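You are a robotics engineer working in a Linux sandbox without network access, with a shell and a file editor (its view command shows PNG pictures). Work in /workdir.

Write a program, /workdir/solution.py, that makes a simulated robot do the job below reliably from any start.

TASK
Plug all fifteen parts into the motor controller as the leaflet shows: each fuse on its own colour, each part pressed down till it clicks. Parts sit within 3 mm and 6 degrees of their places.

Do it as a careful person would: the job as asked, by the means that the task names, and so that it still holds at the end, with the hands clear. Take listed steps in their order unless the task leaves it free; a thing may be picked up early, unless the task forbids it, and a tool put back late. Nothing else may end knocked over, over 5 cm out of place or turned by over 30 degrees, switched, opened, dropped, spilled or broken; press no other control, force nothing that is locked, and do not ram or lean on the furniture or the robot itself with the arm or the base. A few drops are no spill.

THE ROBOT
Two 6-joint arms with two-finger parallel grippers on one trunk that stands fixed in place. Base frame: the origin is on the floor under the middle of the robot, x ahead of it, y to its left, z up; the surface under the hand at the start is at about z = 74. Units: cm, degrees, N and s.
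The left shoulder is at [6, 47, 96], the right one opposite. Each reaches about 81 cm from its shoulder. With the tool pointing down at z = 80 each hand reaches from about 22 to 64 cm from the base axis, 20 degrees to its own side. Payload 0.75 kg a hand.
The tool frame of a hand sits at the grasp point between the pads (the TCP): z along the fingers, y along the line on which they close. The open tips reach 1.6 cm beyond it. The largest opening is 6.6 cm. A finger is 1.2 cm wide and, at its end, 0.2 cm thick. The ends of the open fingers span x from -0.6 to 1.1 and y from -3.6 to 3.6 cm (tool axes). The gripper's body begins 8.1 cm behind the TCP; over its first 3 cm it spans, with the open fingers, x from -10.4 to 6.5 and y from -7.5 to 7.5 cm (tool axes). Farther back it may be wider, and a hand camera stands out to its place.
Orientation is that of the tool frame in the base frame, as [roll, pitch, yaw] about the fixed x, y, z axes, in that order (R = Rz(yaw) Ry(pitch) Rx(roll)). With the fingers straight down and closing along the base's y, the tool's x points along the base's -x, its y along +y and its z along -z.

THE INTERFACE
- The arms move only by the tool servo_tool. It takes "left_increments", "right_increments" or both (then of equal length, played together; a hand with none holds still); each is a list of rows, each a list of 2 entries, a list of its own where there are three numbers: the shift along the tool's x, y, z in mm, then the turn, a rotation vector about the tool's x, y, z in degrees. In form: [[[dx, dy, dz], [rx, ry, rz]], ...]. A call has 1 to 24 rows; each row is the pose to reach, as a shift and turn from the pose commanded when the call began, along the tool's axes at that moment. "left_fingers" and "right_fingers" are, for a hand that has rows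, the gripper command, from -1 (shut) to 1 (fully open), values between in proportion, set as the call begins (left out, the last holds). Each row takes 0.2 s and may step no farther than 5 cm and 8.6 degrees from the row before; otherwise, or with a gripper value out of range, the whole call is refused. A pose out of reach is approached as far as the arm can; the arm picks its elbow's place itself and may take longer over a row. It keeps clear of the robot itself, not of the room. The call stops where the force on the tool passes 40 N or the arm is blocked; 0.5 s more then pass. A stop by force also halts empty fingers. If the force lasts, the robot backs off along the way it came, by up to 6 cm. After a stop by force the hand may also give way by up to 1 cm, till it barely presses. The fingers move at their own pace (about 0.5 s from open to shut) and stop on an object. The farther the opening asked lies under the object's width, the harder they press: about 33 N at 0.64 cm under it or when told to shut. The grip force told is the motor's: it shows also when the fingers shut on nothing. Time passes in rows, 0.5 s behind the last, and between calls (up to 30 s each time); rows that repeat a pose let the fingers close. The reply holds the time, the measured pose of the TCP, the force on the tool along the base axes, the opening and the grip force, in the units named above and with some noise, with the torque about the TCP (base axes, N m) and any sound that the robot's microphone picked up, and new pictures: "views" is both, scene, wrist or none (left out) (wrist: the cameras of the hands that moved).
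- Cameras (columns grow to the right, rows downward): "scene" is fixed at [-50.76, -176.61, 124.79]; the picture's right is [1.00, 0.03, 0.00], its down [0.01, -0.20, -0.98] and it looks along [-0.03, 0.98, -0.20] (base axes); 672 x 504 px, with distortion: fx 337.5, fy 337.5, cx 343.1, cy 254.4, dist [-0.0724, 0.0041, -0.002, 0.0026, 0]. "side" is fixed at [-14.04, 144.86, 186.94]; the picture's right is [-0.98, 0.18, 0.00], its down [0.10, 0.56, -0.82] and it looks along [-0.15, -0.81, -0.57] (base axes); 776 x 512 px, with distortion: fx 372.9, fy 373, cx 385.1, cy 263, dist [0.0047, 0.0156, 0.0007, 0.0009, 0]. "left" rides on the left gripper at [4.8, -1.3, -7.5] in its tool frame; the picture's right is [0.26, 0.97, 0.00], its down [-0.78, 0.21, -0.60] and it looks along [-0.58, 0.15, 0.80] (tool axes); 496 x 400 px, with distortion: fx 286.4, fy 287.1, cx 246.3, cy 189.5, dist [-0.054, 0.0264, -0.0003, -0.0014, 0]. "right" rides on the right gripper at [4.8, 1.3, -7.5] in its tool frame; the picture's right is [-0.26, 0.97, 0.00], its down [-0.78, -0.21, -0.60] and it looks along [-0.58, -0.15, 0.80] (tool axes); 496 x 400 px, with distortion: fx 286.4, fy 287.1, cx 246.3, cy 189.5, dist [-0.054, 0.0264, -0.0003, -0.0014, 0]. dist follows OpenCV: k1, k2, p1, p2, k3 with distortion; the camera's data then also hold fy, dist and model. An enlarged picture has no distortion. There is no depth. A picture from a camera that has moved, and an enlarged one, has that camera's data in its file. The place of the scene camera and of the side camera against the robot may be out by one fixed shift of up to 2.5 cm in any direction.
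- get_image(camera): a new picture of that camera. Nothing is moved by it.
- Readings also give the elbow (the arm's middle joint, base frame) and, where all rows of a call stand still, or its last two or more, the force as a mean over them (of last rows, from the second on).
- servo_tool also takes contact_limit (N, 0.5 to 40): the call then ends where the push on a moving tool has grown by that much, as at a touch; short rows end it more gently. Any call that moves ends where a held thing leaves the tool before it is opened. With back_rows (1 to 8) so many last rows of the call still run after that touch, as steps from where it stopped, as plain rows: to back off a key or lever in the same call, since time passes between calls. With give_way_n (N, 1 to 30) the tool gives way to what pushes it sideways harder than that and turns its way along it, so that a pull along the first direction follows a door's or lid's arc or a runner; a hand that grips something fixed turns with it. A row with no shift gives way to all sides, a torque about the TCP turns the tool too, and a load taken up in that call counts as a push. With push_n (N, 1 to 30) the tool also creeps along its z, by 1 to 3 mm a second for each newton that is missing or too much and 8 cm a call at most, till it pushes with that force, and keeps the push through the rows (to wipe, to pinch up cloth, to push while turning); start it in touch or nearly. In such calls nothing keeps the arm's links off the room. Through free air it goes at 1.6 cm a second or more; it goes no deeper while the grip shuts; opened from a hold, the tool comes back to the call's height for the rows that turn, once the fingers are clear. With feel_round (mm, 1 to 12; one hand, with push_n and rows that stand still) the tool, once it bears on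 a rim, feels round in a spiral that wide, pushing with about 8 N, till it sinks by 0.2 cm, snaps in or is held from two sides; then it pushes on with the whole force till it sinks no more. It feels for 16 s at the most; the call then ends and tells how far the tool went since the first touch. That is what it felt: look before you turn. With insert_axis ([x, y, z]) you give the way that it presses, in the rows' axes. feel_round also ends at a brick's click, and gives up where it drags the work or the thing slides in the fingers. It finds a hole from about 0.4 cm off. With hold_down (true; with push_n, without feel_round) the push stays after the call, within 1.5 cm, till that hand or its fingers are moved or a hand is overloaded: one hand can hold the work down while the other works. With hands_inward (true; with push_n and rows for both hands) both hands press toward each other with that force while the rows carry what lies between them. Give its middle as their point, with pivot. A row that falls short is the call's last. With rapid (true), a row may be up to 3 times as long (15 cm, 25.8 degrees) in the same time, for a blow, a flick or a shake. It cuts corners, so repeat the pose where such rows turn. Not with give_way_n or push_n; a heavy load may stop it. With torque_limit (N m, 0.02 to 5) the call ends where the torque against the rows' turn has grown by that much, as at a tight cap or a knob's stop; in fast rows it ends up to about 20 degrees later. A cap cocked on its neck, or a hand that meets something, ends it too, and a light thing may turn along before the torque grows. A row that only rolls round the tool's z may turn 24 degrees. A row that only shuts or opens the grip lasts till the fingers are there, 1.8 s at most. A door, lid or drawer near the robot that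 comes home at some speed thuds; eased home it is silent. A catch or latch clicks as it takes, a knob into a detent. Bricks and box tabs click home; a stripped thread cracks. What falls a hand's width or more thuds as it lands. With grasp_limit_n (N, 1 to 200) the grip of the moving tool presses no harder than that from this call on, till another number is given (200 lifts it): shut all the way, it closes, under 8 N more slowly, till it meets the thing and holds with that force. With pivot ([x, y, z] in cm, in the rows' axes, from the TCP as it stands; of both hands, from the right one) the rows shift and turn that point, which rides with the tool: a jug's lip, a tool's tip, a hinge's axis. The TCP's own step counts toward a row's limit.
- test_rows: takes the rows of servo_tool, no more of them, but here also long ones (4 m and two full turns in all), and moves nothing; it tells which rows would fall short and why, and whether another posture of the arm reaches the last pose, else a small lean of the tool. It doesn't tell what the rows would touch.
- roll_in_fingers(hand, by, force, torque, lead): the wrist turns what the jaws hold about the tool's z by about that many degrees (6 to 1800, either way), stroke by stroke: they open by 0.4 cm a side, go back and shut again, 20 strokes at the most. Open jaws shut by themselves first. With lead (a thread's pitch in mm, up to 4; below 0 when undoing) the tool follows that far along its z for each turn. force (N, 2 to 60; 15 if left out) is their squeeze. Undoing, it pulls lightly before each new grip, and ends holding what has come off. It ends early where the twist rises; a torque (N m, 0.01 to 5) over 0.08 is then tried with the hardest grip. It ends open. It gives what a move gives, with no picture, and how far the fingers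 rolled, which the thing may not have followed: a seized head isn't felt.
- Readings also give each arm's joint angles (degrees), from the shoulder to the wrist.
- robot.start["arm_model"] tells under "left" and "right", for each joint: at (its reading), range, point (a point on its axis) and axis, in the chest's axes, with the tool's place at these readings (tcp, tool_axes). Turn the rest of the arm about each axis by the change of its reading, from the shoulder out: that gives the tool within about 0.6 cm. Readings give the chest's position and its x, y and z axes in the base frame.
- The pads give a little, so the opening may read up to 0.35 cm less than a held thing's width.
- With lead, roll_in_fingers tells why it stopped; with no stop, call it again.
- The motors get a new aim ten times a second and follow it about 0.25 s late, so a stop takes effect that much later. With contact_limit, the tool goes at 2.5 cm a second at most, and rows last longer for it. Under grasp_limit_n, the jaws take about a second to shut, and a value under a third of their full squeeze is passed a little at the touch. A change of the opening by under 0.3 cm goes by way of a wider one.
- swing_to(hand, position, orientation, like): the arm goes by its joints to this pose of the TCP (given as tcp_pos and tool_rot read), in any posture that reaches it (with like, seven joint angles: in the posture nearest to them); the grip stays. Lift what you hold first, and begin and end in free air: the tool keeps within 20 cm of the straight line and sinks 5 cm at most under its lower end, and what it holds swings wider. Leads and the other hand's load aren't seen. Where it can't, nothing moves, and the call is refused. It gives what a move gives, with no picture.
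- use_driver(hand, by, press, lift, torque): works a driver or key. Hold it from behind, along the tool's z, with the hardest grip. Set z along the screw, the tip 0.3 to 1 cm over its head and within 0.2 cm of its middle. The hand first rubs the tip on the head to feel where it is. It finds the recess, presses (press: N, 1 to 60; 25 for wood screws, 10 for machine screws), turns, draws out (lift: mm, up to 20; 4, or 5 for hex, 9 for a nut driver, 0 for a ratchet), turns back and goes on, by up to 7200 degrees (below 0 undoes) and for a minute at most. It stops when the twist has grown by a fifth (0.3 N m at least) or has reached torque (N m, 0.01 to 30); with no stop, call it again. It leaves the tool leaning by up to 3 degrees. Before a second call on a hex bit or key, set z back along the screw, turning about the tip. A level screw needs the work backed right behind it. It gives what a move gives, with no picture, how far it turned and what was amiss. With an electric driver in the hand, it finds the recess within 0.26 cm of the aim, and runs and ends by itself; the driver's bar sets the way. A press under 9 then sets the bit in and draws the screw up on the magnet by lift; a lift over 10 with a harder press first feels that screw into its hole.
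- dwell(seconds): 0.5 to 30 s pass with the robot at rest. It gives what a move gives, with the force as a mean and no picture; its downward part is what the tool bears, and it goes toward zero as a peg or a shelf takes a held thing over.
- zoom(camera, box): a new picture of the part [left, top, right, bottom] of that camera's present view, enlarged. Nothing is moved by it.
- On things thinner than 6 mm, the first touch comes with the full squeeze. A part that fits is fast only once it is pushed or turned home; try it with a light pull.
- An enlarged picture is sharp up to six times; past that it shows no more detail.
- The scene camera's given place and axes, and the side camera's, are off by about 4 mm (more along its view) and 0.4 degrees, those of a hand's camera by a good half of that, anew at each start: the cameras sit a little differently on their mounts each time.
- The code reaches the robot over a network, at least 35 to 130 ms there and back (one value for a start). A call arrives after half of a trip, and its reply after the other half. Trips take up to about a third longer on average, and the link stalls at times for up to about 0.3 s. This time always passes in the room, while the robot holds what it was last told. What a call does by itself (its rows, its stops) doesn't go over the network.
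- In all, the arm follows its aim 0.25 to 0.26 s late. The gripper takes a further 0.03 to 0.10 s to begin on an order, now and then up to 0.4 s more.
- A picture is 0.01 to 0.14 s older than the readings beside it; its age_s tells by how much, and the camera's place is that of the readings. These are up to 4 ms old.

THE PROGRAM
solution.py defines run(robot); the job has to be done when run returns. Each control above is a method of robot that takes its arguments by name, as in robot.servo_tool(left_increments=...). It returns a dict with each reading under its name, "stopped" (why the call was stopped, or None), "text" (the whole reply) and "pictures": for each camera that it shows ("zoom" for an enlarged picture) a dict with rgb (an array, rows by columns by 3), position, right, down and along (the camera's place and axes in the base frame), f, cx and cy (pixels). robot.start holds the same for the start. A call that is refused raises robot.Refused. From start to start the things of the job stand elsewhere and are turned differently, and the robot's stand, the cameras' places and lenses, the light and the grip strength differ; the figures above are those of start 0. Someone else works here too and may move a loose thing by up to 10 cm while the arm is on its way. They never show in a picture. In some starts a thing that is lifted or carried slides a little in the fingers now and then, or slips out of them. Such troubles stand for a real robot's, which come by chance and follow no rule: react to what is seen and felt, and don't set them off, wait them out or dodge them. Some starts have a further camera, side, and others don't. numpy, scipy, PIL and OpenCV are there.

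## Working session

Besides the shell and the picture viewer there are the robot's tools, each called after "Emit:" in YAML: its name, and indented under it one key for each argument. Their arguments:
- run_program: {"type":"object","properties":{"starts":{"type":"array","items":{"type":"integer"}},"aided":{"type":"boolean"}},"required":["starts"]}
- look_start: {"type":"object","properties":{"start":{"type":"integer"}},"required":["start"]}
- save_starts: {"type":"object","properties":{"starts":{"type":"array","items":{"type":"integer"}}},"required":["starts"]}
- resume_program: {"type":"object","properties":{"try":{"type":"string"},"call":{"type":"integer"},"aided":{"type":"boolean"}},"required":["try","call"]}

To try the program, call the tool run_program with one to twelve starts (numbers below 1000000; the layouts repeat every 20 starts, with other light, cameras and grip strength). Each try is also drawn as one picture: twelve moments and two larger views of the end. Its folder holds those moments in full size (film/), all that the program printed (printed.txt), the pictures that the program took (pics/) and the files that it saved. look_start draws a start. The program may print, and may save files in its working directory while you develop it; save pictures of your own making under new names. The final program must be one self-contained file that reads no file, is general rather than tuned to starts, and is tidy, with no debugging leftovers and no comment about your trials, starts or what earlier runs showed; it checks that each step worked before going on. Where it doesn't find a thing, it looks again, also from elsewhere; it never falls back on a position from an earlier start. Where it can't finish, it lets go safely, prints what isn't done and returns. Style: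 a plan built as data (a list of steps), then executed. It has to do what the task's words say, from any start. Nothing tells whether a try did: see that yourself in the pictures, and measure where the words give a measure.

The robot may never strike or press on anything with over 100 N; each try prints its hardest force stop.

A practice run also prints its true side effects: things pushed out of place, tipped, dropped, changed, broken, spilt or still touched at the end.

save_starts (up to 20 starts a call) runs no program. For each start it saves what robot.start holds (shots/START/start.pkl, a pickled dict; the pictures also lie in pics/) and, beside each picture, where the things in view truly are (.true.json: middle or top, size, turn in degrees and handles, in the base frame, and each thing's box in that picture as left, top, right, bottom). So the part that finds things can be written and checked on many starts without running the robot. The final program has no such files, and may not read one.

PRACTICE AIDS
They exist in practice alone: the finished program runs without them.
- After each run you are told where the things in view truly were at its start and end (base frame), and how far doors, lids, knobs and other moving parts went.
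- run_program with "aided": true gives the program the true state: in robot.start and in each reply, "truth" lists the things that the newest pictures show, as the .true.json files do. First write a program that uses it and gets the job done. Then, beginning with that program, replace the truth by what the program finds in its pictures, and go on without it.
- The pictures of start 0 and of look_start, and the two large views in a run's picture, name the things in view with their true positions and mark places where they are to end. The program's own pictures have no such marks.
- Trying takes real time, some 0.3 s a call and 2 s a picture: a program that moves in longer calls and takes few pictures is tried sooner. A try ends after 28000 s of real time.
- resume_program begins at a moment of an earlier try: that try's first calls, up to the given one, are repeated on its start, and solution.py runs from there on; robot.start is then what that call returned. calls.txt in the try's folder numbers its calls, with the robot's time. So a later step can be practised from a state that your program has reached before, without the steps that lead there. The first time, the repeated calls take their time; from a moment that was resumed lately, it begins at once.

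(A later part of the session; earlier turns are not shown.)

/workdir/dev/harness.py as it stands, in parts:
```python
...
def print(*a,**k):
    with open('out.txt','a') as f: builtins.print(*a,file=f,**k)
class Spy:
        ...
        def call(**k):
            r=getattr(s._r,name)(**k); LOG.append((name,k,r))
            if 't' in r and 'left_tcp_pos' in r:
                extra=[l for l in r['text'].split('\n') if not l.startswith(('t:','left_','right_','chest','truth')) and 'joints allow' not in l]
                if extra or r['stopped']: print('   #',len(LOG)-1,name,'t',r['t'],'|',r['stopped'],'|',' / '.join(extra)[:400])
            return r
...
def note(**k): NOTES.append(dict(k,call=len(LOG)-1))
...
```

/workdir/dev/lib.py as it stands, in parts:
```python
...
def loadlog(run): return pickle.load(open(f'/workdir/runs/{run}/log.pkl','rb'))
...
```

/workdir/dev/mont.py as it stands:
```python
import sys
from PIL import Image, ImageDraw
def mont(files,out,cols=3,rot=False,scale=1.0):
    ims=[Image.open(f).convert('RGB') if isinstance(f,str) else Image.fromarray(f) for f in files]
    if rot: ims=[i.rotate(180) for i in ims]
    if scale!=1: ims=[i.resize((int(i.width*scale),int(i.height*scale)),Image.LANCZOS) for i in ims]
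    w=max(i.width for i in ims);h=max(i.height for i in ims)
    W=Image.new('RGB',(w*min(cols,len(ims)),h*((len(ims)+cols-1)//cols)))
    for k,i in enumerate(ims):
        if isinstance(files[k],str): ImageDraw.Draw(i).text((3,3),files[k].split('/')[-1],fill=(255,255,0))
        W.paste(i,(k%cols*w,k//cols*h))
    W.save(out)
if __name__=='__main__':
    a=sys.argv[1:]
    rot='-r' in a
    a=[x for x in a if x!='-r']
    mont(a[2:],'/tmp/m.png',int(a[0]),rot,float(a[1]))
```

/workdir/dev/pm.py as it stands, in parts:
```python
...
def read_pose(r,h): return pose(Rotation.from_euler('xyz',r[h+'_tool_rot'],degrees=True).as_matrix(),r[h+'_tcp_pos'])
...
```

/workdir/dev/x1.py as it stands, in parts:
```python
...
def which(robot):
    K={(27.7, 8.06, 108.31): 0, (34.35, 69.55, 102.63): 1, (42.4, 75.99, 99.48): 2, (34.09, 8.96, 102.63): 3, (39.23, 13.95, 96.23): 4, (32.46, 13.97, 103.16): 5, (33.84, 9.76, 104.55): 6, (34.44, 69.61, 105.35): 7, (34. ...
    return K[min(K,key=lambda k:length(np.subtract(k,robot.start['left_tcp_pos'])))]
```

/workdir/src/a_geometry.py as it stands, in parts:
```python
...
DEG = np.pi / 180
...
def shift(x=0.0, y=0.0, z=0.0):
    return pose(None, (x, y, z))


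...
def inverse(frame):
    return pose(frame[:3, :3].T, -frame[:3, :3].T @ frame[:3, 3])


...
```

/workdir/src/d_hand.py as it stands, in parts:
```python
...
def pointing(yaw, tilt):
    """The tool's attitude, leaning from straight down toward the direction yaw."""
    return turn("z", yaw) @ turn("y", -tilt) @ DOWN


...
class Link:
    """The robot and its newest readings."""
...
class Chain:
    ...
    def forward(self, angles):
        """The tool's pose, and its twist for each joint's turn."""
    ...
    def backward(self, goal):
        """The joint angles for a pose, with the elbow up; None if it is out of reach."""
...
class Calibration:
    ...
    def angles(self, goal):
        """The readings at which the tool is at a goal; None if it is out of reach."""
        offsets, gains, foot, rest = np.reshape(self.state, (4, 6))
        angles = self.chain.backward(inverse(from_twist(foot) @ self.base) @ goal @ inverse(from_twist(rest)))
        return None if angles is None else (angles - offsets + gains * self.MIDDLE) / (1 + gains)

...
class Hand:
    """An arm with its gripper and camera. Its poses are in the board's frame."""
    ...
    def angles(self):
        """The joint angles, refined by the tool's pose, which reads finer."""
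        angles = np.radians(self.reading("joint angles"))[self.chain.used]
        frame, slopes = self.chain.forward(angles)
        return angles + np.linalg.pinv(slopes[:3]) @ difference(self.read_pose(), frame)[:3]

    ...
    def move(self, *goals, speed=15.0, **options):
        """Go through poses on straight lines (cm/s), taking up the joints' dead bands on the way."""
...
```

```bash
cd /workdir && cat src/e_world.py dev/harness.py dev/mk.sh dev/lib.py dev/x1.py
```

```text
# ---------------------------------------------------------------------------
# What is known of the bench
# ---------------------------------------------------------------------------

BOARD_ABOVE_FLOOR = 76.4


@dataclass(eq=False)
class Thing:
    shape: Shape
    pose: np.ndarray
    kind: Kind = None


def hues(rgb):
    """Colours without their brightness."""
    rgb = np.asarray(rgb, np.float32) + 8
    return rgb / rgb.sum(-1, keepdims=True)


def rectangles(view, mask, z, size):
    """Poses of the level patches in a mask that may be rectangles of a size, the likeliest first."""
    mask = cv2.morphologyEx(mask.astype(np.uint8), cv2.MORPH_OPEN, np.ones((3, 3)))
    mask = cv2.morphologyEx(mask, cv2.MORPH_CLOSE, np.ones((5, 5)))
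    found = []
    for outline in cv2.findContours(mask, cv2.RETR_EXTERNAL, cv2.CHAIN_APPROX_SIMPLE)[0]:
        middle, sides, angle = cv2.minAreaRect(view.on_level(outline[:, 0], z)[:, :2].astype(np.float32))
        for sides, yaw in ((sides, angle), (sides[::-1], angle + 90)):
            misfit = np.abs(np.divide(sides, size) - 1).max()
            if misfit < 0.3:
                found.append((misfit, shift(*middle, z) @ turn("z", yaw)))
    return [frame for _, frame in sorted(found, key=lambda entry: entry[0])]


class Bench:
    """The board, the pads and the parts, in the board's frame."""

    def __init__(self):
        self.fixed = [Thing(BOARD, np.eye(4)), Thing(MAT, np.eye(4))]
        self.parts = []

    def items(self, without=None):
        return [(thing.shape, thing.pose) for thing in self.fixed + self.parts
                if thing is not without and thing.pose is not None]

    def register(self, hand, view, without=None, held=(), reaches=(12, 4), least=0.5):
        """Find from a view where the hand is, and teach its calibration. Gives how well the view fits."""
        angles, tool = hand.angles(), hand.tool()
        freedom = hand.calibration.predict(angles)
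        tool = hand.tool()
        view.camera = tool @ hand.mount
        items = self.items(without)
        scene = items + hand.fingers(tool) + [(shape, tool @ frame) for shape, frame in held]
        fit = align([(view, scene)], range(len(items)), tool, freedom, reaches)
        if fit.score > least:
            hand.calibration.update(angles, inverse(fit.motion) @ tool, np.linalg.inv(fit.information))
            view.camera = hand.tool() @ hand.mount
        return fit

    def find_board(self, hand, view):
        """Set up a hand's calibration from the board in a view, taken in the robot's frame."""
        red, green, blue = np.moveaxis(hues(view.smooth), -1, 0)
        trials = []
        for frame in rectangles(view, green > np.maximum(red, blue) + 0.06, BOARD_ABOVE_FLOOR, BOARD_SIZE)[:2]:
            for yaw in (0, 180):
                board = frame @ turn("z", yaw)
                scene = [(BOARD, board), (MAT, board)] + hand.fingers(hand.tool())
                fit = align([(view, scene)], [0, 1], board, spread(2, 4), (24, 12, 6, 3), 3)
                trials.append((fit.score, fit.motion @ board))
        score, board = max(trials, key=lambda trial: trial[0], default=(0, None))
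        print("board", [round(t[0], 2) for t in trials])
        if score > 0.5:
            level_board = shift(*board[:2, 3], BOARD_ABOVE_FLOOR) @ turn("z", heading(board))
            seen = inverse(board) @ hand.tool()
            hand.calibration = Calibration(hand.chain, level_board)
            hand.calibration.update(hand.angles(), seen, spread(0.7, 0.9))
        return score > 0.5


def find_mount(hand, views):
    """Correct the camera's place on the hand by the outline of the fingers. views: (view, opening) pairs."""
    scenes = []
    for view, opening in views:
        view = copy(view)
        view.camera = hand.mount
        scenes.append((view, [(fingertips(opening), np.eye(4)), (knuckles(opening), np.eye(4)), (BACKDROP, hand.mount)]))
    fit = align(scenes, [0, 1], hand.mount, spread(0.15, 0.1), (30, 14, 5), 4)
    if fit.score > 0.4:
        hand.mount = inverse(fit.motion) @ hand.mount
    return fit


# ---- development harness ----
import pickle, time, traceback
np.set_printoptions(precision=2, suppress=True, linewidth=200)
LOG=[]; NOTES=[]
import builtins
def print(*a,**k):
    with open('out.txt','a') as f: builtins.print(*a,file=f,**k)
class Spy:
    def __init__(s, robot): s._r=robot; s.start=robot.start; s.Refused=robot.Refused; s.truth={}; LOG.append(('start',{},robot.start))
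    def __getattr__(s, name):
        def call(**k):
            r=getattr(s._r,name)(**k); LOG.append((name,k,r))
            if 't' in r and 'left_tcp_pos' in r:
                extra=[l for l in r['text'].split('\n') if not l.startswith(('t:','left_','right_','chest','truth')) and 'joints allow' not in l]
                if extra or r['stopped']: print('   #',len(LOG)-1,name,'t',r['t'],'|',r['stopped'],'|',' / '.join(extra)[:400])
            return r
        return call
def note(**k): NOTES.append(dict(k,call=len(LOG)-1))
def tw(t): return np.r_[t[:3],np.asarray(t[3:])/DEG]
def run(robot):
    t0=time.time()
    try: experiment(Spy(robot))
    except Exception: print(traceback.format_exc()); builtins.print(traceback.format_exc()[-500:])
    builtins.print('calls',len(LOG),'real',round(time.time()-t0),'cpu',round(time.process_time()))
    pickle.dump((LOG,NOTES),open('log.pkl','wb'))
#!/bin/bash
cd /workdir; cat src/[a-e]_*.py dev/harness.py "$@" > solution.py; python3 -m py_compile solution.py && rm -rf __pycache__
import glob,sys,pickle,time
for _f in sorted(glob.glob('/workdir/src/*.py')): exec(compile(open(_f).read(),_f,'exec'))
sys.path.insert(0,'/workdir/dev')
from mont import mont
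np.set_printoptions(precision=2,suppress=True,linewidth=200)
def tw(t): return np.r_[t[:3],np.asarray(t[3:])/DEG]
NOM=[(PROCESSOR,49,-24.25),(DISPLAY,63,24.5),(DRIVER,56,26.9),(DRIVER,56,21.6),(DRIVER,56,16.3),(PLUG,63,-17.3),(PLUG,63,-22.6),(PLUG,63,-27.9),(RELAY,49,25),(RELAY,49,17.5),(FUSES['red'],56,-22.6),(FUSES['blue'],56,-27.9),(FUSES['yellow'],56,-17.3),(KNOB,63,17),(KNOB,49,-17.3)]
def loadlog(run): return pickle.load(open(f'/workdir/runs/{run}/log.pkl','rb'))
class Replay:
    def __init__(s,L): s.L=L; s.start=L[0][2]; s.link=Link(s)
    def seek(s,i):
        s.i=i; s.link.readings=[r for n,k,r in s.L[:i+1] if 'left_tcp_pos' in r][-1]
    def zoom(s,**k): return s.L[s.i][2]
    def zooms(s,side=None): return [i for i,(n,k,r) in enumerate(s.L) if n=='zoom' and side in (None,k['camera'])]
def overlay(view,items,movers=None,scale=1,rot=True,spacing=3,text=None,gamma=1.0):
    d=Drawing(view,items); im=cv2.resize((255*(np.clip(view.rgb,0,255)/255)**gamma).astype(np.uint8),None,fx=scale,fy=scale,interpolation=cv2.INTER_CUBIC)
    for i in (range(len(items)) if movers is None else movers):
        for u in view.project(d.edge_points(i,spacing)[0]):
            u=np.round((u+.5)*scale-.5).astype(int); im[u[1],u[0]]=(0,255,255) if i else (255,255,0)
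    im=np.ascontiguousarray(im[::-1,::-1]) if rot else im
    if text: cv2.putText(im,text,(4,16),0,.55,(255,255,0),1)
    return im

def show(hand,tag,goal=None):
    T=hand.tool()
    print(len(LOG)-1,tag,hand.side,'t',hand.link.readings['t'],T[:3,3],'' if goal is None else tw(difference(T,goal)),'F',hand.reading('wrist_force'),'op',hand.reading('opening'),hand.reading('grip_force'),'q',(hand.angles()/DEG).round())
NOM=[(PROCESSOR,49,-24.25),(DISPLAY,63,24.5),(DRIVER,56,26.9),(DRIVER,56,21.6),(DRIVER,56,16.3),(PLUG,63,-17.3),(PLUG,63,-22.6),(PLUG,63,-27.9),(RELAY,49,25),(RELAY,49,17.5),(FUSES['red'],56,-22.6),(FUSES['blue'],56,-27.9),(FUSES['yellow'],56,-17.3),(KNOB,63,17),(KNOB,49,-17.3)]
def look(bench,hand,at=None,zoom=1,tag='',part=None,inhand=None,reaches=(12,4)):
    v=hand.picture(at,zoom); T=hand.tool()
    fit=bench.register(hand,v,without=part,held=[] if inhand is None else [(part.shape,inhand)],reaches=reaches)
    print(len(LOG)-1,'look',tag,hand.side,round(fit.score,2),fit.points,tw(difference(hand.tool(),T)))
    note(what='look',tag=tag,side=hand.side,camera=v.camera,tool=hand.tool(),opening=hand.reading('opening'),part=None if part is None else bench.parts.index(part),inhand=inhand,poses=[p.pose for p in bench.parts])
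    return v
def setup(robot,sides=('left','right')):
    link=Link(robot); bench=Bench(); hands={s:Hand(link,s) for s in ('left','right')}
    for h in hands.values(): h.move(shift(38,h.sign*30,100)@pointing(0,0),speed=20)
    for s in sides:
        h=hands[s]
        h.move(shift(43,h.sign*4,100)@pointing(-h.sign*15,12),speed=20)
        v=h.picture(); m0=h.mount; f=find_mount(h,[(v,h.reading('opening'))]); print('mount',round(f.score,2),tw(to_twist(inverse(m0)@h.mount)))
        v.camera=h.tool()@h.mount
        assert bench.find_board(h,v)
        if not bench.parts:
            bench.fixed+=[Thing(PAD,shift(1.03,y)) for y in (22,-22)]
            bench.parts=[Thing(k.shape,shift(x-55,y+.5,PAD_Z-max(0,k.pins-.06)),k) for k,x,y in NOM]
        print(bench.register(h,v).score)
        h.move(shift(-8,h.sign*10,14)@pointing(-h.sign*15,5),opening=3.3); v2=look(bench,h,reaches=(24,10,4))
        m0=h.mount; f=find_mount(h,[(v,6.59),(v2,h.reading('opening'))]); print('mount',round(f.score,2),tw(to_twist(inverse(m0)@h.mount))); bench.register(h,v2)
        h.move(shift(-8,h.sign*8,8)@pointing(-h.sign*25,30),opening=6.6); look(bench,h,reaches=(20,8,4))
        h.move(shift(-6,h.sign*20,11)@pointing(0,10)); look(bench,h,reaches=(20,8,4))
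        print(tw(h.calibration.state[12:18]),h.calibration.state[:6]/DEG,h.calibration.state[6:12]*100)
        park(h)
    return link,bench,hands
def park(h): h.move(shift(-8,h.sign*28,12)@pointing(0,20))
def grasp_of(kind,yaw,tilt,margin=.2):
    sx,sy,low,high=kind.grip; R=pointing(yaw,tilt); t=tilt*DEG
    band=min(high-low-margin,1.6)
    back=np.clip((band/2-.5*np.sin(t))/np.cos(t),.35,1.0)
    z=low+margin+.5*np.sin(t)+back*np.cos(t)
    return shift(0,0,z)@R@shift(-.37,0,back-1.6)
def see_held(bench,hand,part,inhand,tag,zoom=2.2,reg=True):
    at=apply(hand.tool()@inhand,[0,0,.3])
    v=look(bench,hand,at,zoom,tag,part,inhand); T=hand.tool(); items=[(part.shape,T@inhand)]+bench.items(part)+hand.fingers(T)
    fit=align([(v,items)],[0],pose(T[:3,:3],apply(T@inhand,[0,0,1.4])),spread((.15,.05,.15),(1,3,1)),(20,8,4),3)
    new=inverse(T)@fit.motion@T@inhand
    print('   held',round(fit.score,2),fit.points,'change',tw(difference(T@new,T@inhand)),'at',tw(to_twist(T@new)))
    NOTES[-1]['inhand']=new
    truth(part,T@new)
    return new
def truth(part,at):
    tr=LOG[-1][2].get('truth')
    if tr:
        c=apply(at,[0,0,part.kind.height/2])+[55,-.5,76.36]; tr=[t for t in tr if part.kind.name.split()[-1] in t['name'] and 'centre' in t]
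        if tr: t=min(tr,key=lambda t:length(t['centre']-c)); print('   truth',t['name'],t['centre'],'mine',c,'yaw',t['yaw'],'tilt',t.get('tilt'))
def pick(bench,hand,part,yaw,tilt,margin=.2):
    k=part.kind; g=grasp_of(k,yaw,tilt,margin); width=abs(k.grip[1]*np.cos(yaw*DEG))+abs(k.grip[0]*np.sin(yaw*DEG)) if k is not KNOB else 2
    T=hand.tool(); G=part.pose@g
    hand.move(shift(0,0,max(0,7-T[2,3]))@T,shift(0,0,7-G[2,3])@G,opening=min(6.6,width+2.0))
    hand.move(shift(0,0,2.4)@G,speed=8); show(hand,'hover',G)
    for dz in (.7,0):
        v=look(bench,hand,apply(part.pose,[0,0,1]),1.0 if dz else 1.6,'pick')
        fit=align([(v,[(part.shape,part.pose)]+bench.items(part)+hand.fingers(hand.tool()))],[0],part.pose,spread((.3,.3,.01),(.1,.1,3)),(12,4),3)
        print('   part',round(fit.score,2),fit.points,tw(difference(fit.motion@part.pose,part.pose))); part.pose=fit.motion@part.pose; G=part.pose@g
        hand.move(shift(0,0,dz)@G,speed=5); show(hand,'down',G)
    hand.settle(G,.13); show(hand,'settled',G)
    hand.stay(2,opening=0); show(hand,'shut',G)
    inhand=inverse(hand.tool())@part.pose
    inhand=see_held(bench,hand,part,inhand,'shut')
    T=hand.tool(); hand.move(shift(0,0,1.5)@T,speed=3); show(hand,'lift',T)
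    hand.move(shift(0,0,5)@T,speed=8); show(hand,'lift',T)
    part.pose=None
    return see_held(bench,hand,part,inhand,'lifted')
def seat_of(name):
    _,k,x,y=[l for l in LEAFLET if l[0]==name][0]; return shift(x,y,SOCKET_Z-k.pins)
def insert(bench,hand,part,inhand,name,push=15,feel=3):
    seat=seat_of(name); depth=part.kind.pins or 1.05
    T=hand.tool(); G=seat@inverse(inhand)
    hand.move(shift(0,0,max(0,G[2,3]+5-T[2,3]))@T,shift(0,0,5)@G,speed=12); show(hand,'over',G)
    hand.move(shift(0,0,depth+1.2)@G,speed=6); show(hand,'hover',G)
    inhand=see_held(bench,hand,part,inhand,'hover',1.6); G=seat@inverse(inhand)
    hand.settle(shift(0,0,depth+.4)@G,.12,3); show(hand,'near',G)
    inhand=see_held(bench,hand,part,inhand,'near'); G=seat@inverse(inhand)
    hand.settle(shift(0,0,depth+.2)@G,.1,3); show(hand,'nearer',G)
    axis=list(map(float,-hand.tool()[2,:3]))
    r=hand.stay(2,push_n=push,feel_round=feel,insert_axis=axis); show(hand,'felt',G)
    inhand=see_held(bench,hand,part,inhand,'felt')
    release(bench,hand,part,inhand)
def release(bench,hand,part,inhand):
    part.pose=hand.tool()@inhand
    hand.stay(1,opening=hand.reading('opening')+1.2); show(hand,'open')
    T=hand.tool(); hand.move(shift(0,0,2.5)@T,speed=6); hand.stay(1,opening=5)
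    v=look(bench,hand,apply(part.pose,[0,0,1]),1.8,'after',part)
    fit=align([(v,[(part.shape,part.pose)]+bench.items(part)+hand.fingers(hand.tool()))],[0],part.pose,spread(.2,3),(16,6,4),3); part.pose=fit.motion@part.pose
    print('   RESULT',part.kind.name,round(fit.score,2),tw(to_twist(part.pose))); truth(part,part.pose)

def inspect(bench,hand,other,part,inhand):
    T0=hand.tool()
    look(bench,hand,None,1,'holes',part,inhand)
    for k,yaw in enumerate((20,65)):
        P=shift(-10,0,10)@turn('z',-hand.sign*yaw)
        hand.move(P@inverse(inhand))
        if k==0: other.move(shift(-12,other.sign*7,8)@pointing(-other.sign*72,45),opening=6.6)
        v=other.picture(apply(hand.tool()@inhand,[0,0,1]),3.5)
        note(what='under',side=other.side,camera=v.camera,tool=other.tool(),holder=hand.tool(),opening=hand.reading('opening'),part=bench.parts.index(part),inhand=inhand)
    park(other); hand.move(shift(-9,hand.sign*6,8)@inverse(inhand))
def which(robot):
    K={(27.7, 8.06, 108.31): 0, (34.35, 69.55, 102.63): 1, (42.4, 75.99, 99.48): 2, (34.09, 8.96, 102.63): 3, (39.23, 13.95, 96.23): 4, (32.46, 13.97, 103.16): 5, (33.84, 9.76, 104.55): 6, (34.44, 69.61, 105.35): 7, (34.51, 69.59, 105.3): 8, (28.12, 6.63, 108.41): 9, (34.36, 69.51, 103.05): 10, (34.46, 69.56, 104.83): 11, (42.29, 75.87, 95.64): 12, (34.32, 7.89, 99.51): 13, (28.08, 6.54, 106.65): 14, (32.6, 13.67, 105.9): 15, (34.2, 8.61, 103.88): 16, (34.21, 8.64, 103.29): 17, (34.21, 8.46, 99.38): 18, (32.98, 12.65, 105.45): 19}
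    return K[min(K,key=lambda k:length(np.subtract(k,robot.start['left_tcp_pos'])))]
```

```bash
cd /workdir && cat dev/e1.py dev/e2.py dev/pm.py dev/mont.py; ls runs; ls runs/009_start1 runs/009_start1/film; nproc; free -g
```

```text
def experiment(robot):
    n=which(robot)
    link,bench,hands=setup(robot); L,R=hands['left'],hands['right']; P=bench.parts
    def do(h,i,yaw,tilt,name,margin=.2,back=False):
        o=L if h is R else R; p0=P[i].pose
        g=pick(bench,h,P[i],yaw,tilt,margin); inspect(bench,h,o,P[i],g)
        if name: insert(bench,h,P[i],g,name)
        else:
            G=shift(-11.3,back,MAT_Z)@turn('z',-h.sign*10)@inverse(g); h.move(shift(0,0,4)@G); h.move(shift(0,0,1.5)@G,speed=6)
            g=see_held(bench,h,P[i],g,'mat',1.3); G=shift(-11.3,back,MAT_Z)@turn('z',-h.sign*10)@inverse(g)
            h.move(shift(0,0,.4)@G,speed=4); show(h,'low',G); h.move(shift(0,0,-.25)@G,speed=2); show(h,'down',G); release(bench,h,P[i],g)
        h.move(shift(0,0,4)@h.tool()); park(h)
    if n==1: do(R,12,0,30,'20 A'); do(R,14,20,15,'TORQUE',.4)
    if n==2: do(L,4,0,28,'DRIVER 1'); do(R,5,0,32,None,back=-2)
    if n==3: do(L,1,0,30,'DISPLAY',.15); do(L,9,0,25,None,back=2)
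    if n==4: do(R,0,0,15,None,.15,back=-2); do(R,10,0,35,'10 A')
def experiment(robot):
    n=which(robot); side='left' if n%2 else 'right'
    link,bench,hands=setup(robot,(side,)); h=hands[side]; rng=np.random.default_rng(n)
    for x,y,z,yaw,tilt in ((4.5,19.3,PAD_Z,0,32),(-11,3,MAT_Z,-20,15))[::1 if n<3 else -1][:1]:
        G=shift(x,h.sign*y,z)@pointing(h.sign*yaw,tilt)@shift(-.89,0,-1.6)
        h.move(shift(0,0,6)@G,opening=0); look(bench,h); h.move(shift(0,0,3)@G)
        q0=h.calibration.angles(shift(0,0,3)@G); C=h.chain.forward(q0)[0]
        link.call('swing_to',hand=side,position=list(map(float,C[:3,3])),orientation=list(map(float,Rotation.from_matrix(C[:3,:3]).as_euler('xyz',degrees=True))))
        def send(qs,tag):
            nonlocal C
            Ts=[h.chain.forward(q)[0] for q in qs]; h.send([h.read_pose()@inverse(C)@T for T in Ts]); C=Ts[-1]
            note(what='q',tag=tag,side=side,qc=qs[-1],q=h.angles(),tool=h.tool()); show(h,tag,G)
        for i in range(10): send([q0],'free1')
        for i in range(5): send([q0]*6,'free6')
        q1=h.calibration.angles(shift(0,0,.7)@G); send([q0+(q1-q0)*s for s in (.3,.6,1)],'touch')
        J=h.chain.forward(q1)[1]; K=np.array([2,2.5,4,1,1,1])/DEG
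        for F in (0,0,2,2,4,4,6,6,8,8,10,10,12,12,14,14,16,16,18,18,20,20,20,20,18,16,16,14,12,12,10,8,8,6,4,4,2,0,0,-2,-4,-4,-6,-8,-10):
            send([q1+J[2]*(-F)/100/K]*2,f'F{F}')
            if F in (0,10,20): look(bench,h,tag=f'F{F}')
            if link.readings['stopped']: break
# parametric model for measuring the kit (development only)
import sys,pickle,json,os
exec(open('/workdir/src/a_geometry.py').read()); exec(open('/workdir/src/c_vision.py').read())
P0=dict(pcbx=17,pcby=25,matz=-1.2,alz=-.8,alx=17,aly=25,
 rowm=5.8,rowd=.3,rowp=-5.1,c1=9.4,c2=5.1,c3=.8,rowr=5.8,r1=-4.5,r2=-9.4,rowf=.4,f1=-3.7,f2=-6.8,f3=-9.9,yp=8.4,yd=.8,rowk=-4.8,k1=-4.8,k2=-9.8,
 mx=1.0,my=2.1,mh=.9,mix=.6,miy=1.7, h=.9,
 dgap=.6,dw=.55,dl1=2.3,dl2=1.8,wall=.2, pgap=.9,pl1=4.5,pl2=3.4, sgap=1.0,sl1=2.9,sl2=1.9,
 rgap=.65,rw=.6,rl=1.8, fw=.6,fl=1.9,fsx=.5,fsl=.55, fpx=2.3,fpy=1.9,
 ex=1.3,eh=.8,sd=.6,sh=2.2,
 padx=1.0,padl=20,padw=15,padyl=21.5,padyr=-21.5,padz=-.2)
COL=dict(pcb=(50,105,58),mat=(135,158,168),pink=(228,150,152),pinks=(150,95,98),al=(170,165,155),als=(170,165,155),blk=(22,21,20),blkt=(46,44,41),slot=(12,12,11),
 grn=(58,112,42),grnt=(100,178,82),hole=(22,52,20),red=(115,24,20),redt=(185,48,42),rslot=(50,12,10),pr=(200,40,38),pb=(55,110,195),py=(220,180,35),wood=(200,155,100),enc=(85,95,70),enct=(180,168,152),sh=(150,145,130),sht=(205,195,180))
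def board_faces(P,C=COL):
    p=type('P',(),P); F=prism(rectangle(0,0,p.pcbx,p.pcby),-.16,0,C['hole'],C['pcb'])+prism(rectangle(0,0,p.alx,p.aly),p.matz,p.alz,None,None)
    def sock(x,y,sx,sy,cs='blk',ct='blkt',ch='slot'):
        return prism(rectangle(x,y,sx,sy),0,p.h,C[cs],C[ct])+patch(rectangle(x,y,sx-2*p.wall,sy-2*p.wall),p.h,C[ch])
    for y in (p.c1,p.c2,p.c3):
        F+=prism(rectangle(p.rowm,y,p.mx,p.my),0,p.mh,C['grn'],C['grnt'])+patch(rectangle(p.rowm,y,p.mix,p.miy),p.mh,C['hole'])
        F+=sock(p.rowd+p.dgap,y,p.dw,p.dl1,'red','redt','rslot')+sock(p.rowd-p.dgap,y,p.dw,p.dl2)
    F+=sock(p.rowp+p.pgap,p.yp,p.dw,p.pl1)+sock(p.rowp-p.pgap,p.yp,p.dw,p.pl2)+sock(p.rowp+p.sgap,p.yd,p.dw,p.sl1)+sock(p.rowp-p.sgap,p.yd,p.dw,p.sl2)
    for y in (p.r1,p.r2):
        for s in (1,-1): F+=sock(p.rowr,y+s*p.rgap,p.rl,p.rw)
    for y,c in ((p.f1,'pr'),(p.f2,'pb'),(p.f3,'py')):
        F+=patch(rectangle(p.rowf,y,p.fpx,p.fpy),0,C[c])+prism(rectangle(p.rowf,y,p.fl,p.fw),0,p.h,C['blk'],C['blkt'])
        for s in (1,-1): F+=patch(rectangle(p.rowf+s*p.fsx,y,p.fsl,p.fw-2*p.wall),p.h,C['slot'])
    for y in (p.k1,p.k2):
        F+=prism(rectangle(p.rowk,y,p.ex,p.ex),0,p.eh,None,C['enct'])+prism(circle(p.rowk,y,p.sd,12),p.eh,p.sh,C['sh'],C['sht'])
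    return F
def ground_faces(P,C=COL):
    p=type('P',(),P); F=prism(rectangle(1,0,30,60),p.matz-1,p.matz,None,C['mat'])
    for y in (p.padyl,p.padyr): F+=prism(rectangle(p.padx,y,p.padl,p.padw),p.matz,p.padz,C['pinks'],C['pink'])
    return F
def finger_mask(opening):
    F=[]
    for s in (1,-1):
        def sec(x0,x1,y0,y1,z): return level(rectangle((x0+x1)/2,s*(opening/2+(y0+y1)/2),x1-x0,y1-y0),z)
        F+=solid(sec(-2.5,3.2,-.25,2.9,-5.5),sec(-.85,.85,-.25,.45,1.85),None)
    return Shape(F)
def cam_of(pic):
    u,_,vt=np.linalg.svd(np.stack([pic['right'],pic['down'],pic['along']],1)); return pose(u@vt,pic['position'])
def read_pose(r,h): return pose(Rotation.from_euler('xyz',r[h+'_tool_rot'],degrees=True).as_matrix(),r[h+'_tcp_pos'])
def load(run):
    L=pickle.load(open(f'/workdir/runs/{run}/log.pkl','rb')); out=[]; last=None
    for i,(n,k,r) in enumerate(L):
        if 'left_tcp_pos' in r: last=r; new=True
        if n=='zoom':
            pic=r['pictures']['zoom']; v=View(pic,cam_of(pic)); h=k['camera']
            if new or out[-1]['hand']!=h: out.append(dict(views=[],hand=h,read=last,camread=v.camera.copy(),tool=read_pose(last,h),opening=last[h+'_opening'],i=i+1,run=run)); new=False
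            out[-1]['views'].append(v)
    return out
def overlay(view,items,movers=None,scale=1,rot=True,spacing=3):
    d=Drawing(view,items); im=cv2.resize(np.clip(view.rgb,0,255).astype(np.uint8),None,fx=scale,fy=scale,interpolation=cv2.INTER_CUBIC)
    for i in (range(len(items)) if movers is None else movers):
        for u in view.project(d.edge_points(i,spacing)[0]):
            u=np.round((u+.5)*scale-.5).astype(int); im[u[1],u[0]]=(0,255,255)
    return np.ascontiguousarray(im[::-1,::-1]) if rot else im
BOARD0=shift(55,-.5,76.36)
sys.path.insert(0,'/workdir/dev')
from mont import mont
np.set_printoptions(precision=2,suppress=True,linewidth=170)
P0.update(sh=1.7,k2=-9.5,f1=-3.6,f3=-10.0,padw=14.5,padl=20.5,padyl=21.8,padyr=-21.8,
  foot=-.95, tx=1.2,ty=2.1,tz0=.85,tz1=2.45, rx=2.1,ry=2.7,rz0=.8,rz1=1.1,rz2=4.2,rbx=2.1,rby=2.7,
  vx=1.6,vy=2.1,vz0=1.05,vz1=1.2,vhx=1.0,vhy=1.1,vhz=2.25,vhcx=0.,vrx=.65,vrw=.25,vrl=1.9, ux=1.9,uy=.5,uz0=.8,uz1=2.0,
  qx=2.2,qy=4.9,qz0=1.05,qz1=1.2,qsx=1.7,qsy=2.6,qsc=-.8,qsz=1.8,qux=.9,quy=.75,quc=2.05,quz=1.5,qcy=1.15,qcw=.5,qpc=0.,
  sx=2.6,sy=4.6,sz0=1.05,sz1=1.2,sbx=1.9,sby=4.2,sbz=2.0,sbc=0.,stx=1.7,sty=4.0, kd=1.95,kz=1.55,kc=1.4)
COL.update(plug=(62,115,48),plugt=(100,165,85),ora=(175,95,20),orat=(235,135,25),pur=(60,22,80),purt=(90,35,125),hs=(140,125,125),hst=(150,140,135),
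  fred=(150,25,25),fredt=(200,45,45),fblue=(35,65,135),fbluet=(60,105,190),fyellow=(170,125,20),fyellowt=(220,180,45),blu=(15,40,95),blut=(25,65,150),tin=(130,125,125),tint=(175,165,155),
  dred=(115,25,25),dredt=(170,40,38),wht=(170,160,150),whtt=(215,205,190),scr=(38,35,33),kn=(28,24,24),knt=(48,44,44),cap=(185,180,175))
PARTS=[('processor',49,-24.25),('display',63,24.5),('driver',56,26.9),('driver',56,21.6),('driver',56,16.3),('plug',63,-17.3),('plug',63,-22.6),('plug',63,-27.9),('relay',49,25),('relay',49,17.5),('red',56,-22.6),('blue',56,-27.9),('yellow',56,-17.3),('knob',63,17),('knob',49,-17.3)]
def part_faces(kind,P,C=COL):
    p=type('P',(),P); R=rectangle
    if kind=='plug': return prism(R(0,0,p.tx,p.ty),p.tz0,p.tz1,C['plug'],C['plugt'])
    if kind=='relay': return prism(R(0,0,p.rbx,p.rby),p.rz0,p.rz1,C['blk'])+prism(R(0,0,p.rx,p.ry),p.rz1,p.rz2,C['ora'],C['orat'])
    if kind=='driver': return prism(R(0,0,p.vx-.1,p.vy-.3),.75,p.vz0,None)+prism(R(0,0,p.vx,p.vy),p.vz0,p.vz1,C['pur'],C['purt'])+prism(R(p.vhcx,0,p.vhx,p.vhy),p.vz1,p.vhz,C['hs'],C['hst'])+patch(R(p.vrx,0,p.vrw,p.vrl),p.vz1,C['redt'])
    if kind in('red','blue','yellow'): return prism(R(0,0,p.ux,p.uy),p.uz0,p.uz1,C['f'+kind],C['f'+kind+'t'])
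    if kind=='processor': return prism(R(0,0,p.qx-.1,p.qy-1),.75,p.qz0,None)+prism(R(0,p.qpc,p.qx,p.qy),p.qz0,p.qz1,C['blu'],C['blut'])+prism(R(0,p.qsc,p.qsx,p.qsy),p.qz1,p.qsz,C['tin'],C['tint'])+prism(R(0,p.quc,p.qux,p.quy),p.qz1,p.quz,C['tin'],C['tint'])+patch(R(0,p.qcy,p.qcw,p.qcw),p.qz1+.05,C['scr'])
    if kind=='display': return prism(R(0,0,p.sx-.3,p.sy-2),.75,p.sz0,None)+prism(R(0,0,p.sx,p.sy),p.sz0,p.sz1,C['dred'],C['dredt'])+prism(R(p.sbc,0,p.sbx,p.sby),p.sz1,p.sbz,C['wht'],C['whtt'])+patch(R(p.sbc,0,p.stx,p.sty),p.sbz,C['scr'])
    if kind=='knob': return prism(circle(0,0,p.kd,16),0,p.kz,C['kn'],C['knt'])+patch(circle(0,0,p.kc,16),p.kz,C['cap'])
def all_faces(P,C=COL):
    F=board_faces(P,C)+ground_faces(P,C)
    for k,x,y in PARTS:
        F+=[(c+[x-55,y+.5,P['padz'] if k=='knob' else P['foot']],col) for c,col in part_faces(k,P,C)]
    return F
def ba(build,P,free,shots,extra,sched,camprior=None,show=True):
    # shots: dicts with views, cam (pose in the model's frame)
    P=dict(P); Pi=dict(P)
    for reach,blurs in sched:
        A=Shape(build(P)); D=np.stack([(Shape(build({**P,k:P[k]+.01})).points-A.points)/.01 for k in free],-1)
        E=[]
        for j,s in enumerate(shots):
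            for v in s['views']:
                v.camera=s['cam']; d=Drawing(v,[(A,np.eye(4))]+extra(s)); e=Edges(d,[0],reach,4)
                if len(e.points)<3: continue
                a,b=d.source,A.next[d.source]; t=(length(e.points-A.points[a])/length(A.points[b]-A.points[a]))[:,None,None]
                E.append((j,e,D[a]*(1-t)+D[b]*t,e.points.copy()))
        n=len(free); x=np.zeros(n); M=[np.eye(4) for s in shots]
        for blur in blurs:
            H=np.diag(np.r_[np.full(n,1/.2**2),np.tile(1/np.diag(spread(1,5)),len(shots))]); g=np.zeros(len(H)); g[:n]=-(x+[P[k]-Pi[k] for k in free])/.2**2; sc=np.zeros((len(shots),3))
            for j,e,Dp,p0 in E:
                e.points=p0+Dp@x; m,w,sl=e.match(M[j],np.eye(4),blur)
                J=np.c_[np.einsum('nc,nck->nk',sl[:,:3],Dp),sl]; ix=np.r_[:n,n+6*j:n+6*j+6]; W=J.T*(w*e.weights/blur**2)
                H[np.ix_(ix,ix)]+=W@J; g[ix]+=W@m; sc[j]+=[w@e.weights,e.weights.sum(),(w*m*m)@e.weights]
            st=np.linalg.solve(H,g); x+=st[:n]; M=[from_twist(st[n+6*j:n+6*j+6])@M[j] for j in range(len(shots))]
        for k,d in zip(free,x): P[k]+=d
        for s,m,c in zip(shots,M,sc): s['cam']=inverse(m)@s['cam']; s['score']=c[0]/(c[1]+1e-9); s['rms']=np.sqrt(c[2]/(c[0]+1e-9))
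    sd=np.sqrt(np.diag(np.linalg.inv(H)))[:n]
    if show: print(' '.join(f'{k}={P[k]:.3f}'+('?' if s>.03 else '') for k,s in zip(free,sd)))
    return P
def fingers_of(s): return [(finger_mask(s['opening']),s['cam']@inverse(s['camread'])@s['tool'])]
def locate(s,A,cam,vs,reaches):
    for v in vs: v.camera=cam
    s['cam']=cam
    f=align([(v,[(A,np.eye(4))]+fingers_of(s)) for v in vs],[0],cam,spread(.3,5),reaches); return inverse(f.motion)@cam,f.score*min(1,f.points/100)
import sys
from PIL import Image, ImageDraw
def mont(files,out,cols=3,rot=False,scale=1.0):
    ims=[Image.open(f).convert('RGB') if isinstance(f,str) else Image.fromarray(f) for f in files]
    if rot: ims=[i.rotate(180) for i in ims]
    if scale!=1: ims=[i.resize((int(i.width*scale),int(i.height*scale)),Image.LANCZOS) for i in ims]
    w=max(i.width for i in ims);h=max(i.height for i in ims)
    W=Image.new('RGB',(w*min(cols,len(ims)),h*((len(ims)+cols-1)//cols)))
    for k,i in enumerate(ims):
        if isinstance(files[k],str): ImageDraw.Draw(i).text((3,3),files[k].split('/')[-1],fill=(255,255,0))
        W.paste(i,(k%cols*w,k//cols*h))
    W.save(out)
if __name__=='__main__':
    a=sys.argv[1:]
    rot='-r' in a
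    a=[x for x in a if x!='-r']
    mont(a[2:],'/tmp/m.png',int(a[0]),rot,float(a[1]))
002_start9
003_start0
004_start1
005_start1
006_start1
007_start1
008_start0
008_start2
008_start3
008_start4
008_start5
008_start6
008_start7
008_start8
009_start1
009_start2
009_start3
009_start4
010_start1
010_start2
010_start3
runs/009_start1:
calls.txt
film
film.png
log.pkl
out.txt
pics
printed.txt
solution.py

runs/009_start1/film:
00_0s.png
01_11s.png
02_16s.png
03_28s.png
04_42s.png
05_53s.png
06_58s.png
07_83s.png
08_94s.png
09_106s.png
10_112s.png
11_122s.png
2
               total        used        free      shared  buff/cache   available
Mem:               3           0           3           0           0           3
Swap:              0           0           0
```

View /workdir/start0/pics/000_right.png

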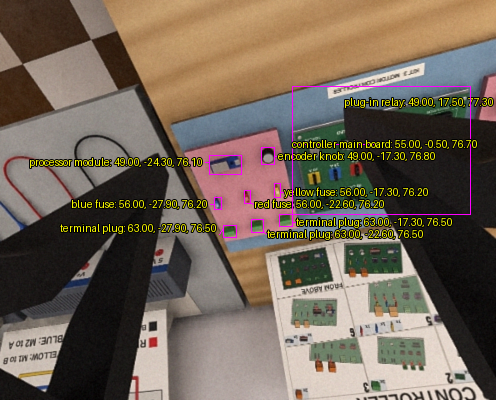

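View /workdir/start0/pics/000_side.png

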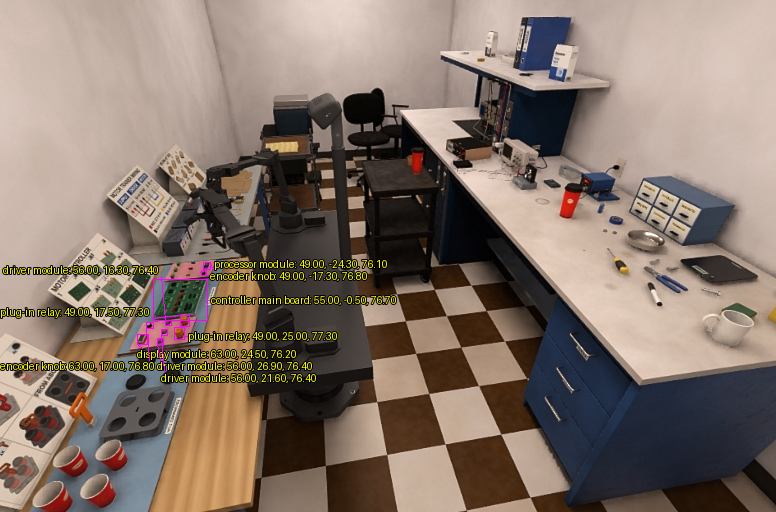

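```bash
cd /workdir && cat > /tmp/u.py <<'E'
exec(open('/workdir/dev/lib.py').read())
ims=[]
for n in (1,2,3,4):
    L,N=loadlog(f'009_start{n}')
    for k in N:
        if k['what']=='under':
            im=L[k['call']][2]['pictures']['zoom']['rgb']; print(n,k['call'],k['part'],im.shape); ims.append(np.ascontiguousarray(im[::-1,::-1]))
mont(ims,'/tmp/m.png',4,False,0.8)
E
python3 /tmp/u.py
```

```text
1 39 12 (394, 496, 3)
1 41 12 (394, 496, 3)
1 80 14 (394, 496, 3)
1 82 14 (394, 496, 3)
2 39 4 (394, 496, 3)
2 41 4 (394, 496, 3)
2 79 5 (394, 496, 3)
2 81 5 (394, 496, 3)
3 35 1 (394, 496, 3)
3 37 1 (394, 496, 3)
3 75 9 (394, 496, 3)
3 77 9 (394, 496, 3)
4 35 0 (394, 496, 3)
4 37 0 (394, 496, 3)
4 65 10 (394, 496, 3)
4 67 10 (394, 496, 3)
```

View /tmp/m.png

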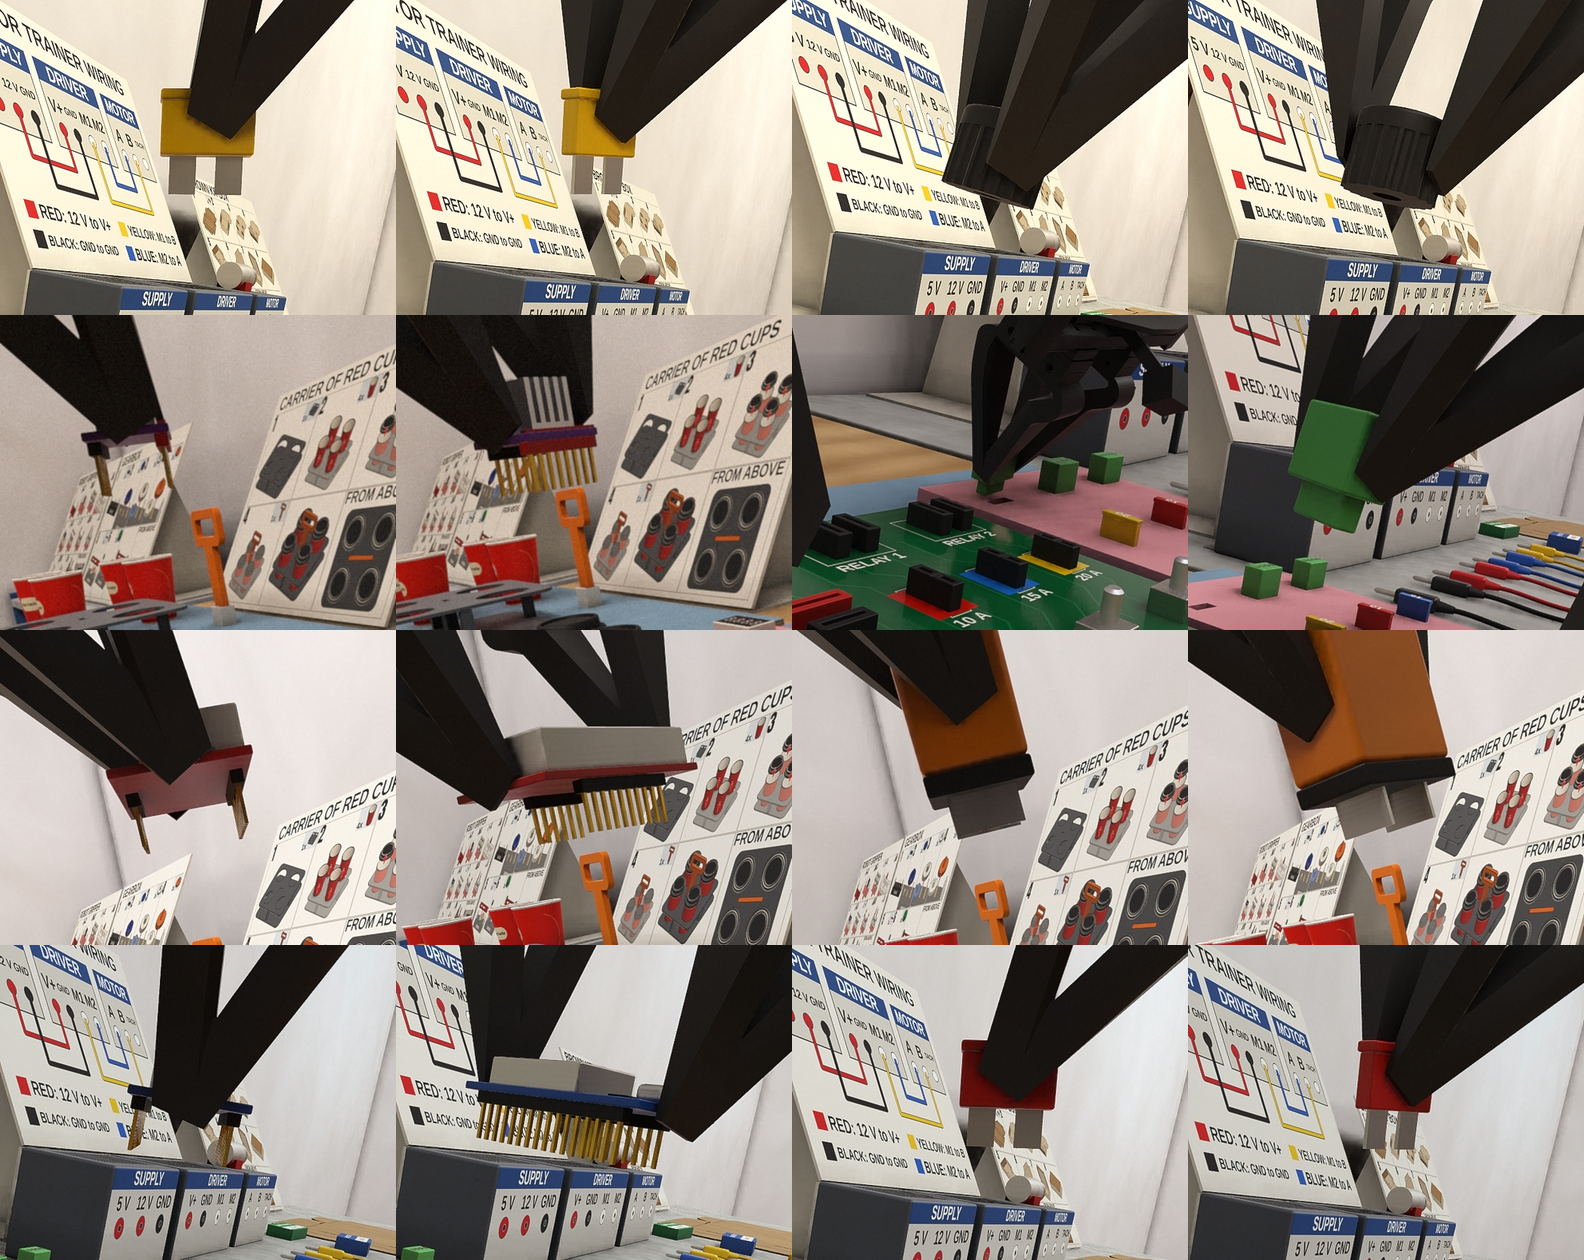

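```bash
cd /workdir && cat > dev/e3.py <<'E'
def experiment(robot):
    n=which(robot); link=Link(robot); h=Hand(link,'right')
    h.move(shift(38,-30,100)@pointing(0,0),speed=20)
    G=shift(54,-8,86)@pointing(0,35); h.move(shift(0,0,3)@G)
    q0=h.chain.backward(G); C=h.chain.forward(q0)[0]
    link.call('swing_to',hand='right',position=list(map(float,C[:3,3])),orientation=list(map(float,Rotation.from_matrix(C[:3,:3]).as_euler('xyz',degrees=True))))
    def send(qs,tag):
        nonlocal C
        Ts=[h.chain.forward(q)[0] for q in qs]; h.send([h.read_pose()@inverse(C)@T for T in Ts]); C=Ts[-1]
        note(what='q',tag=tag,qc=qs[-1],q=h.angles(),tool=h.read_pose(),C=C)
    cyc=np.r_[0:16,16:-16:-1,-16:8]
    size=[.03,.1,.06,.06,.06,.08]
    for j in {1:(0,1),2:(2,4),3:(3,5),4:()}[n]:
        for s in cyc: send([q0+np.eye(6)[j]*s*size[j]*DEG],f'j{j}')
        send([q0]*2,'home')
    if n==4:
        for a,d in (('z',-.05),('y',.04)):
            for s in cyc: send([h.chain.backward(shift(**{a:s*d})@G)],a)
            send([q0]*2,'home')
    rng=np.random.default_rng(n)
    for i in range(20):
        P=shift(*rng.uniform(-.15,.15,2),0)@G
        send([h.chain.backward(shift(0,0,z)@P) for z in (1.5,3,3,3,2,1,.4,0,0)],'peck')
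E
dev/mk.sh dev/x1.py dev/e3.py
```

```text
(no output)
```

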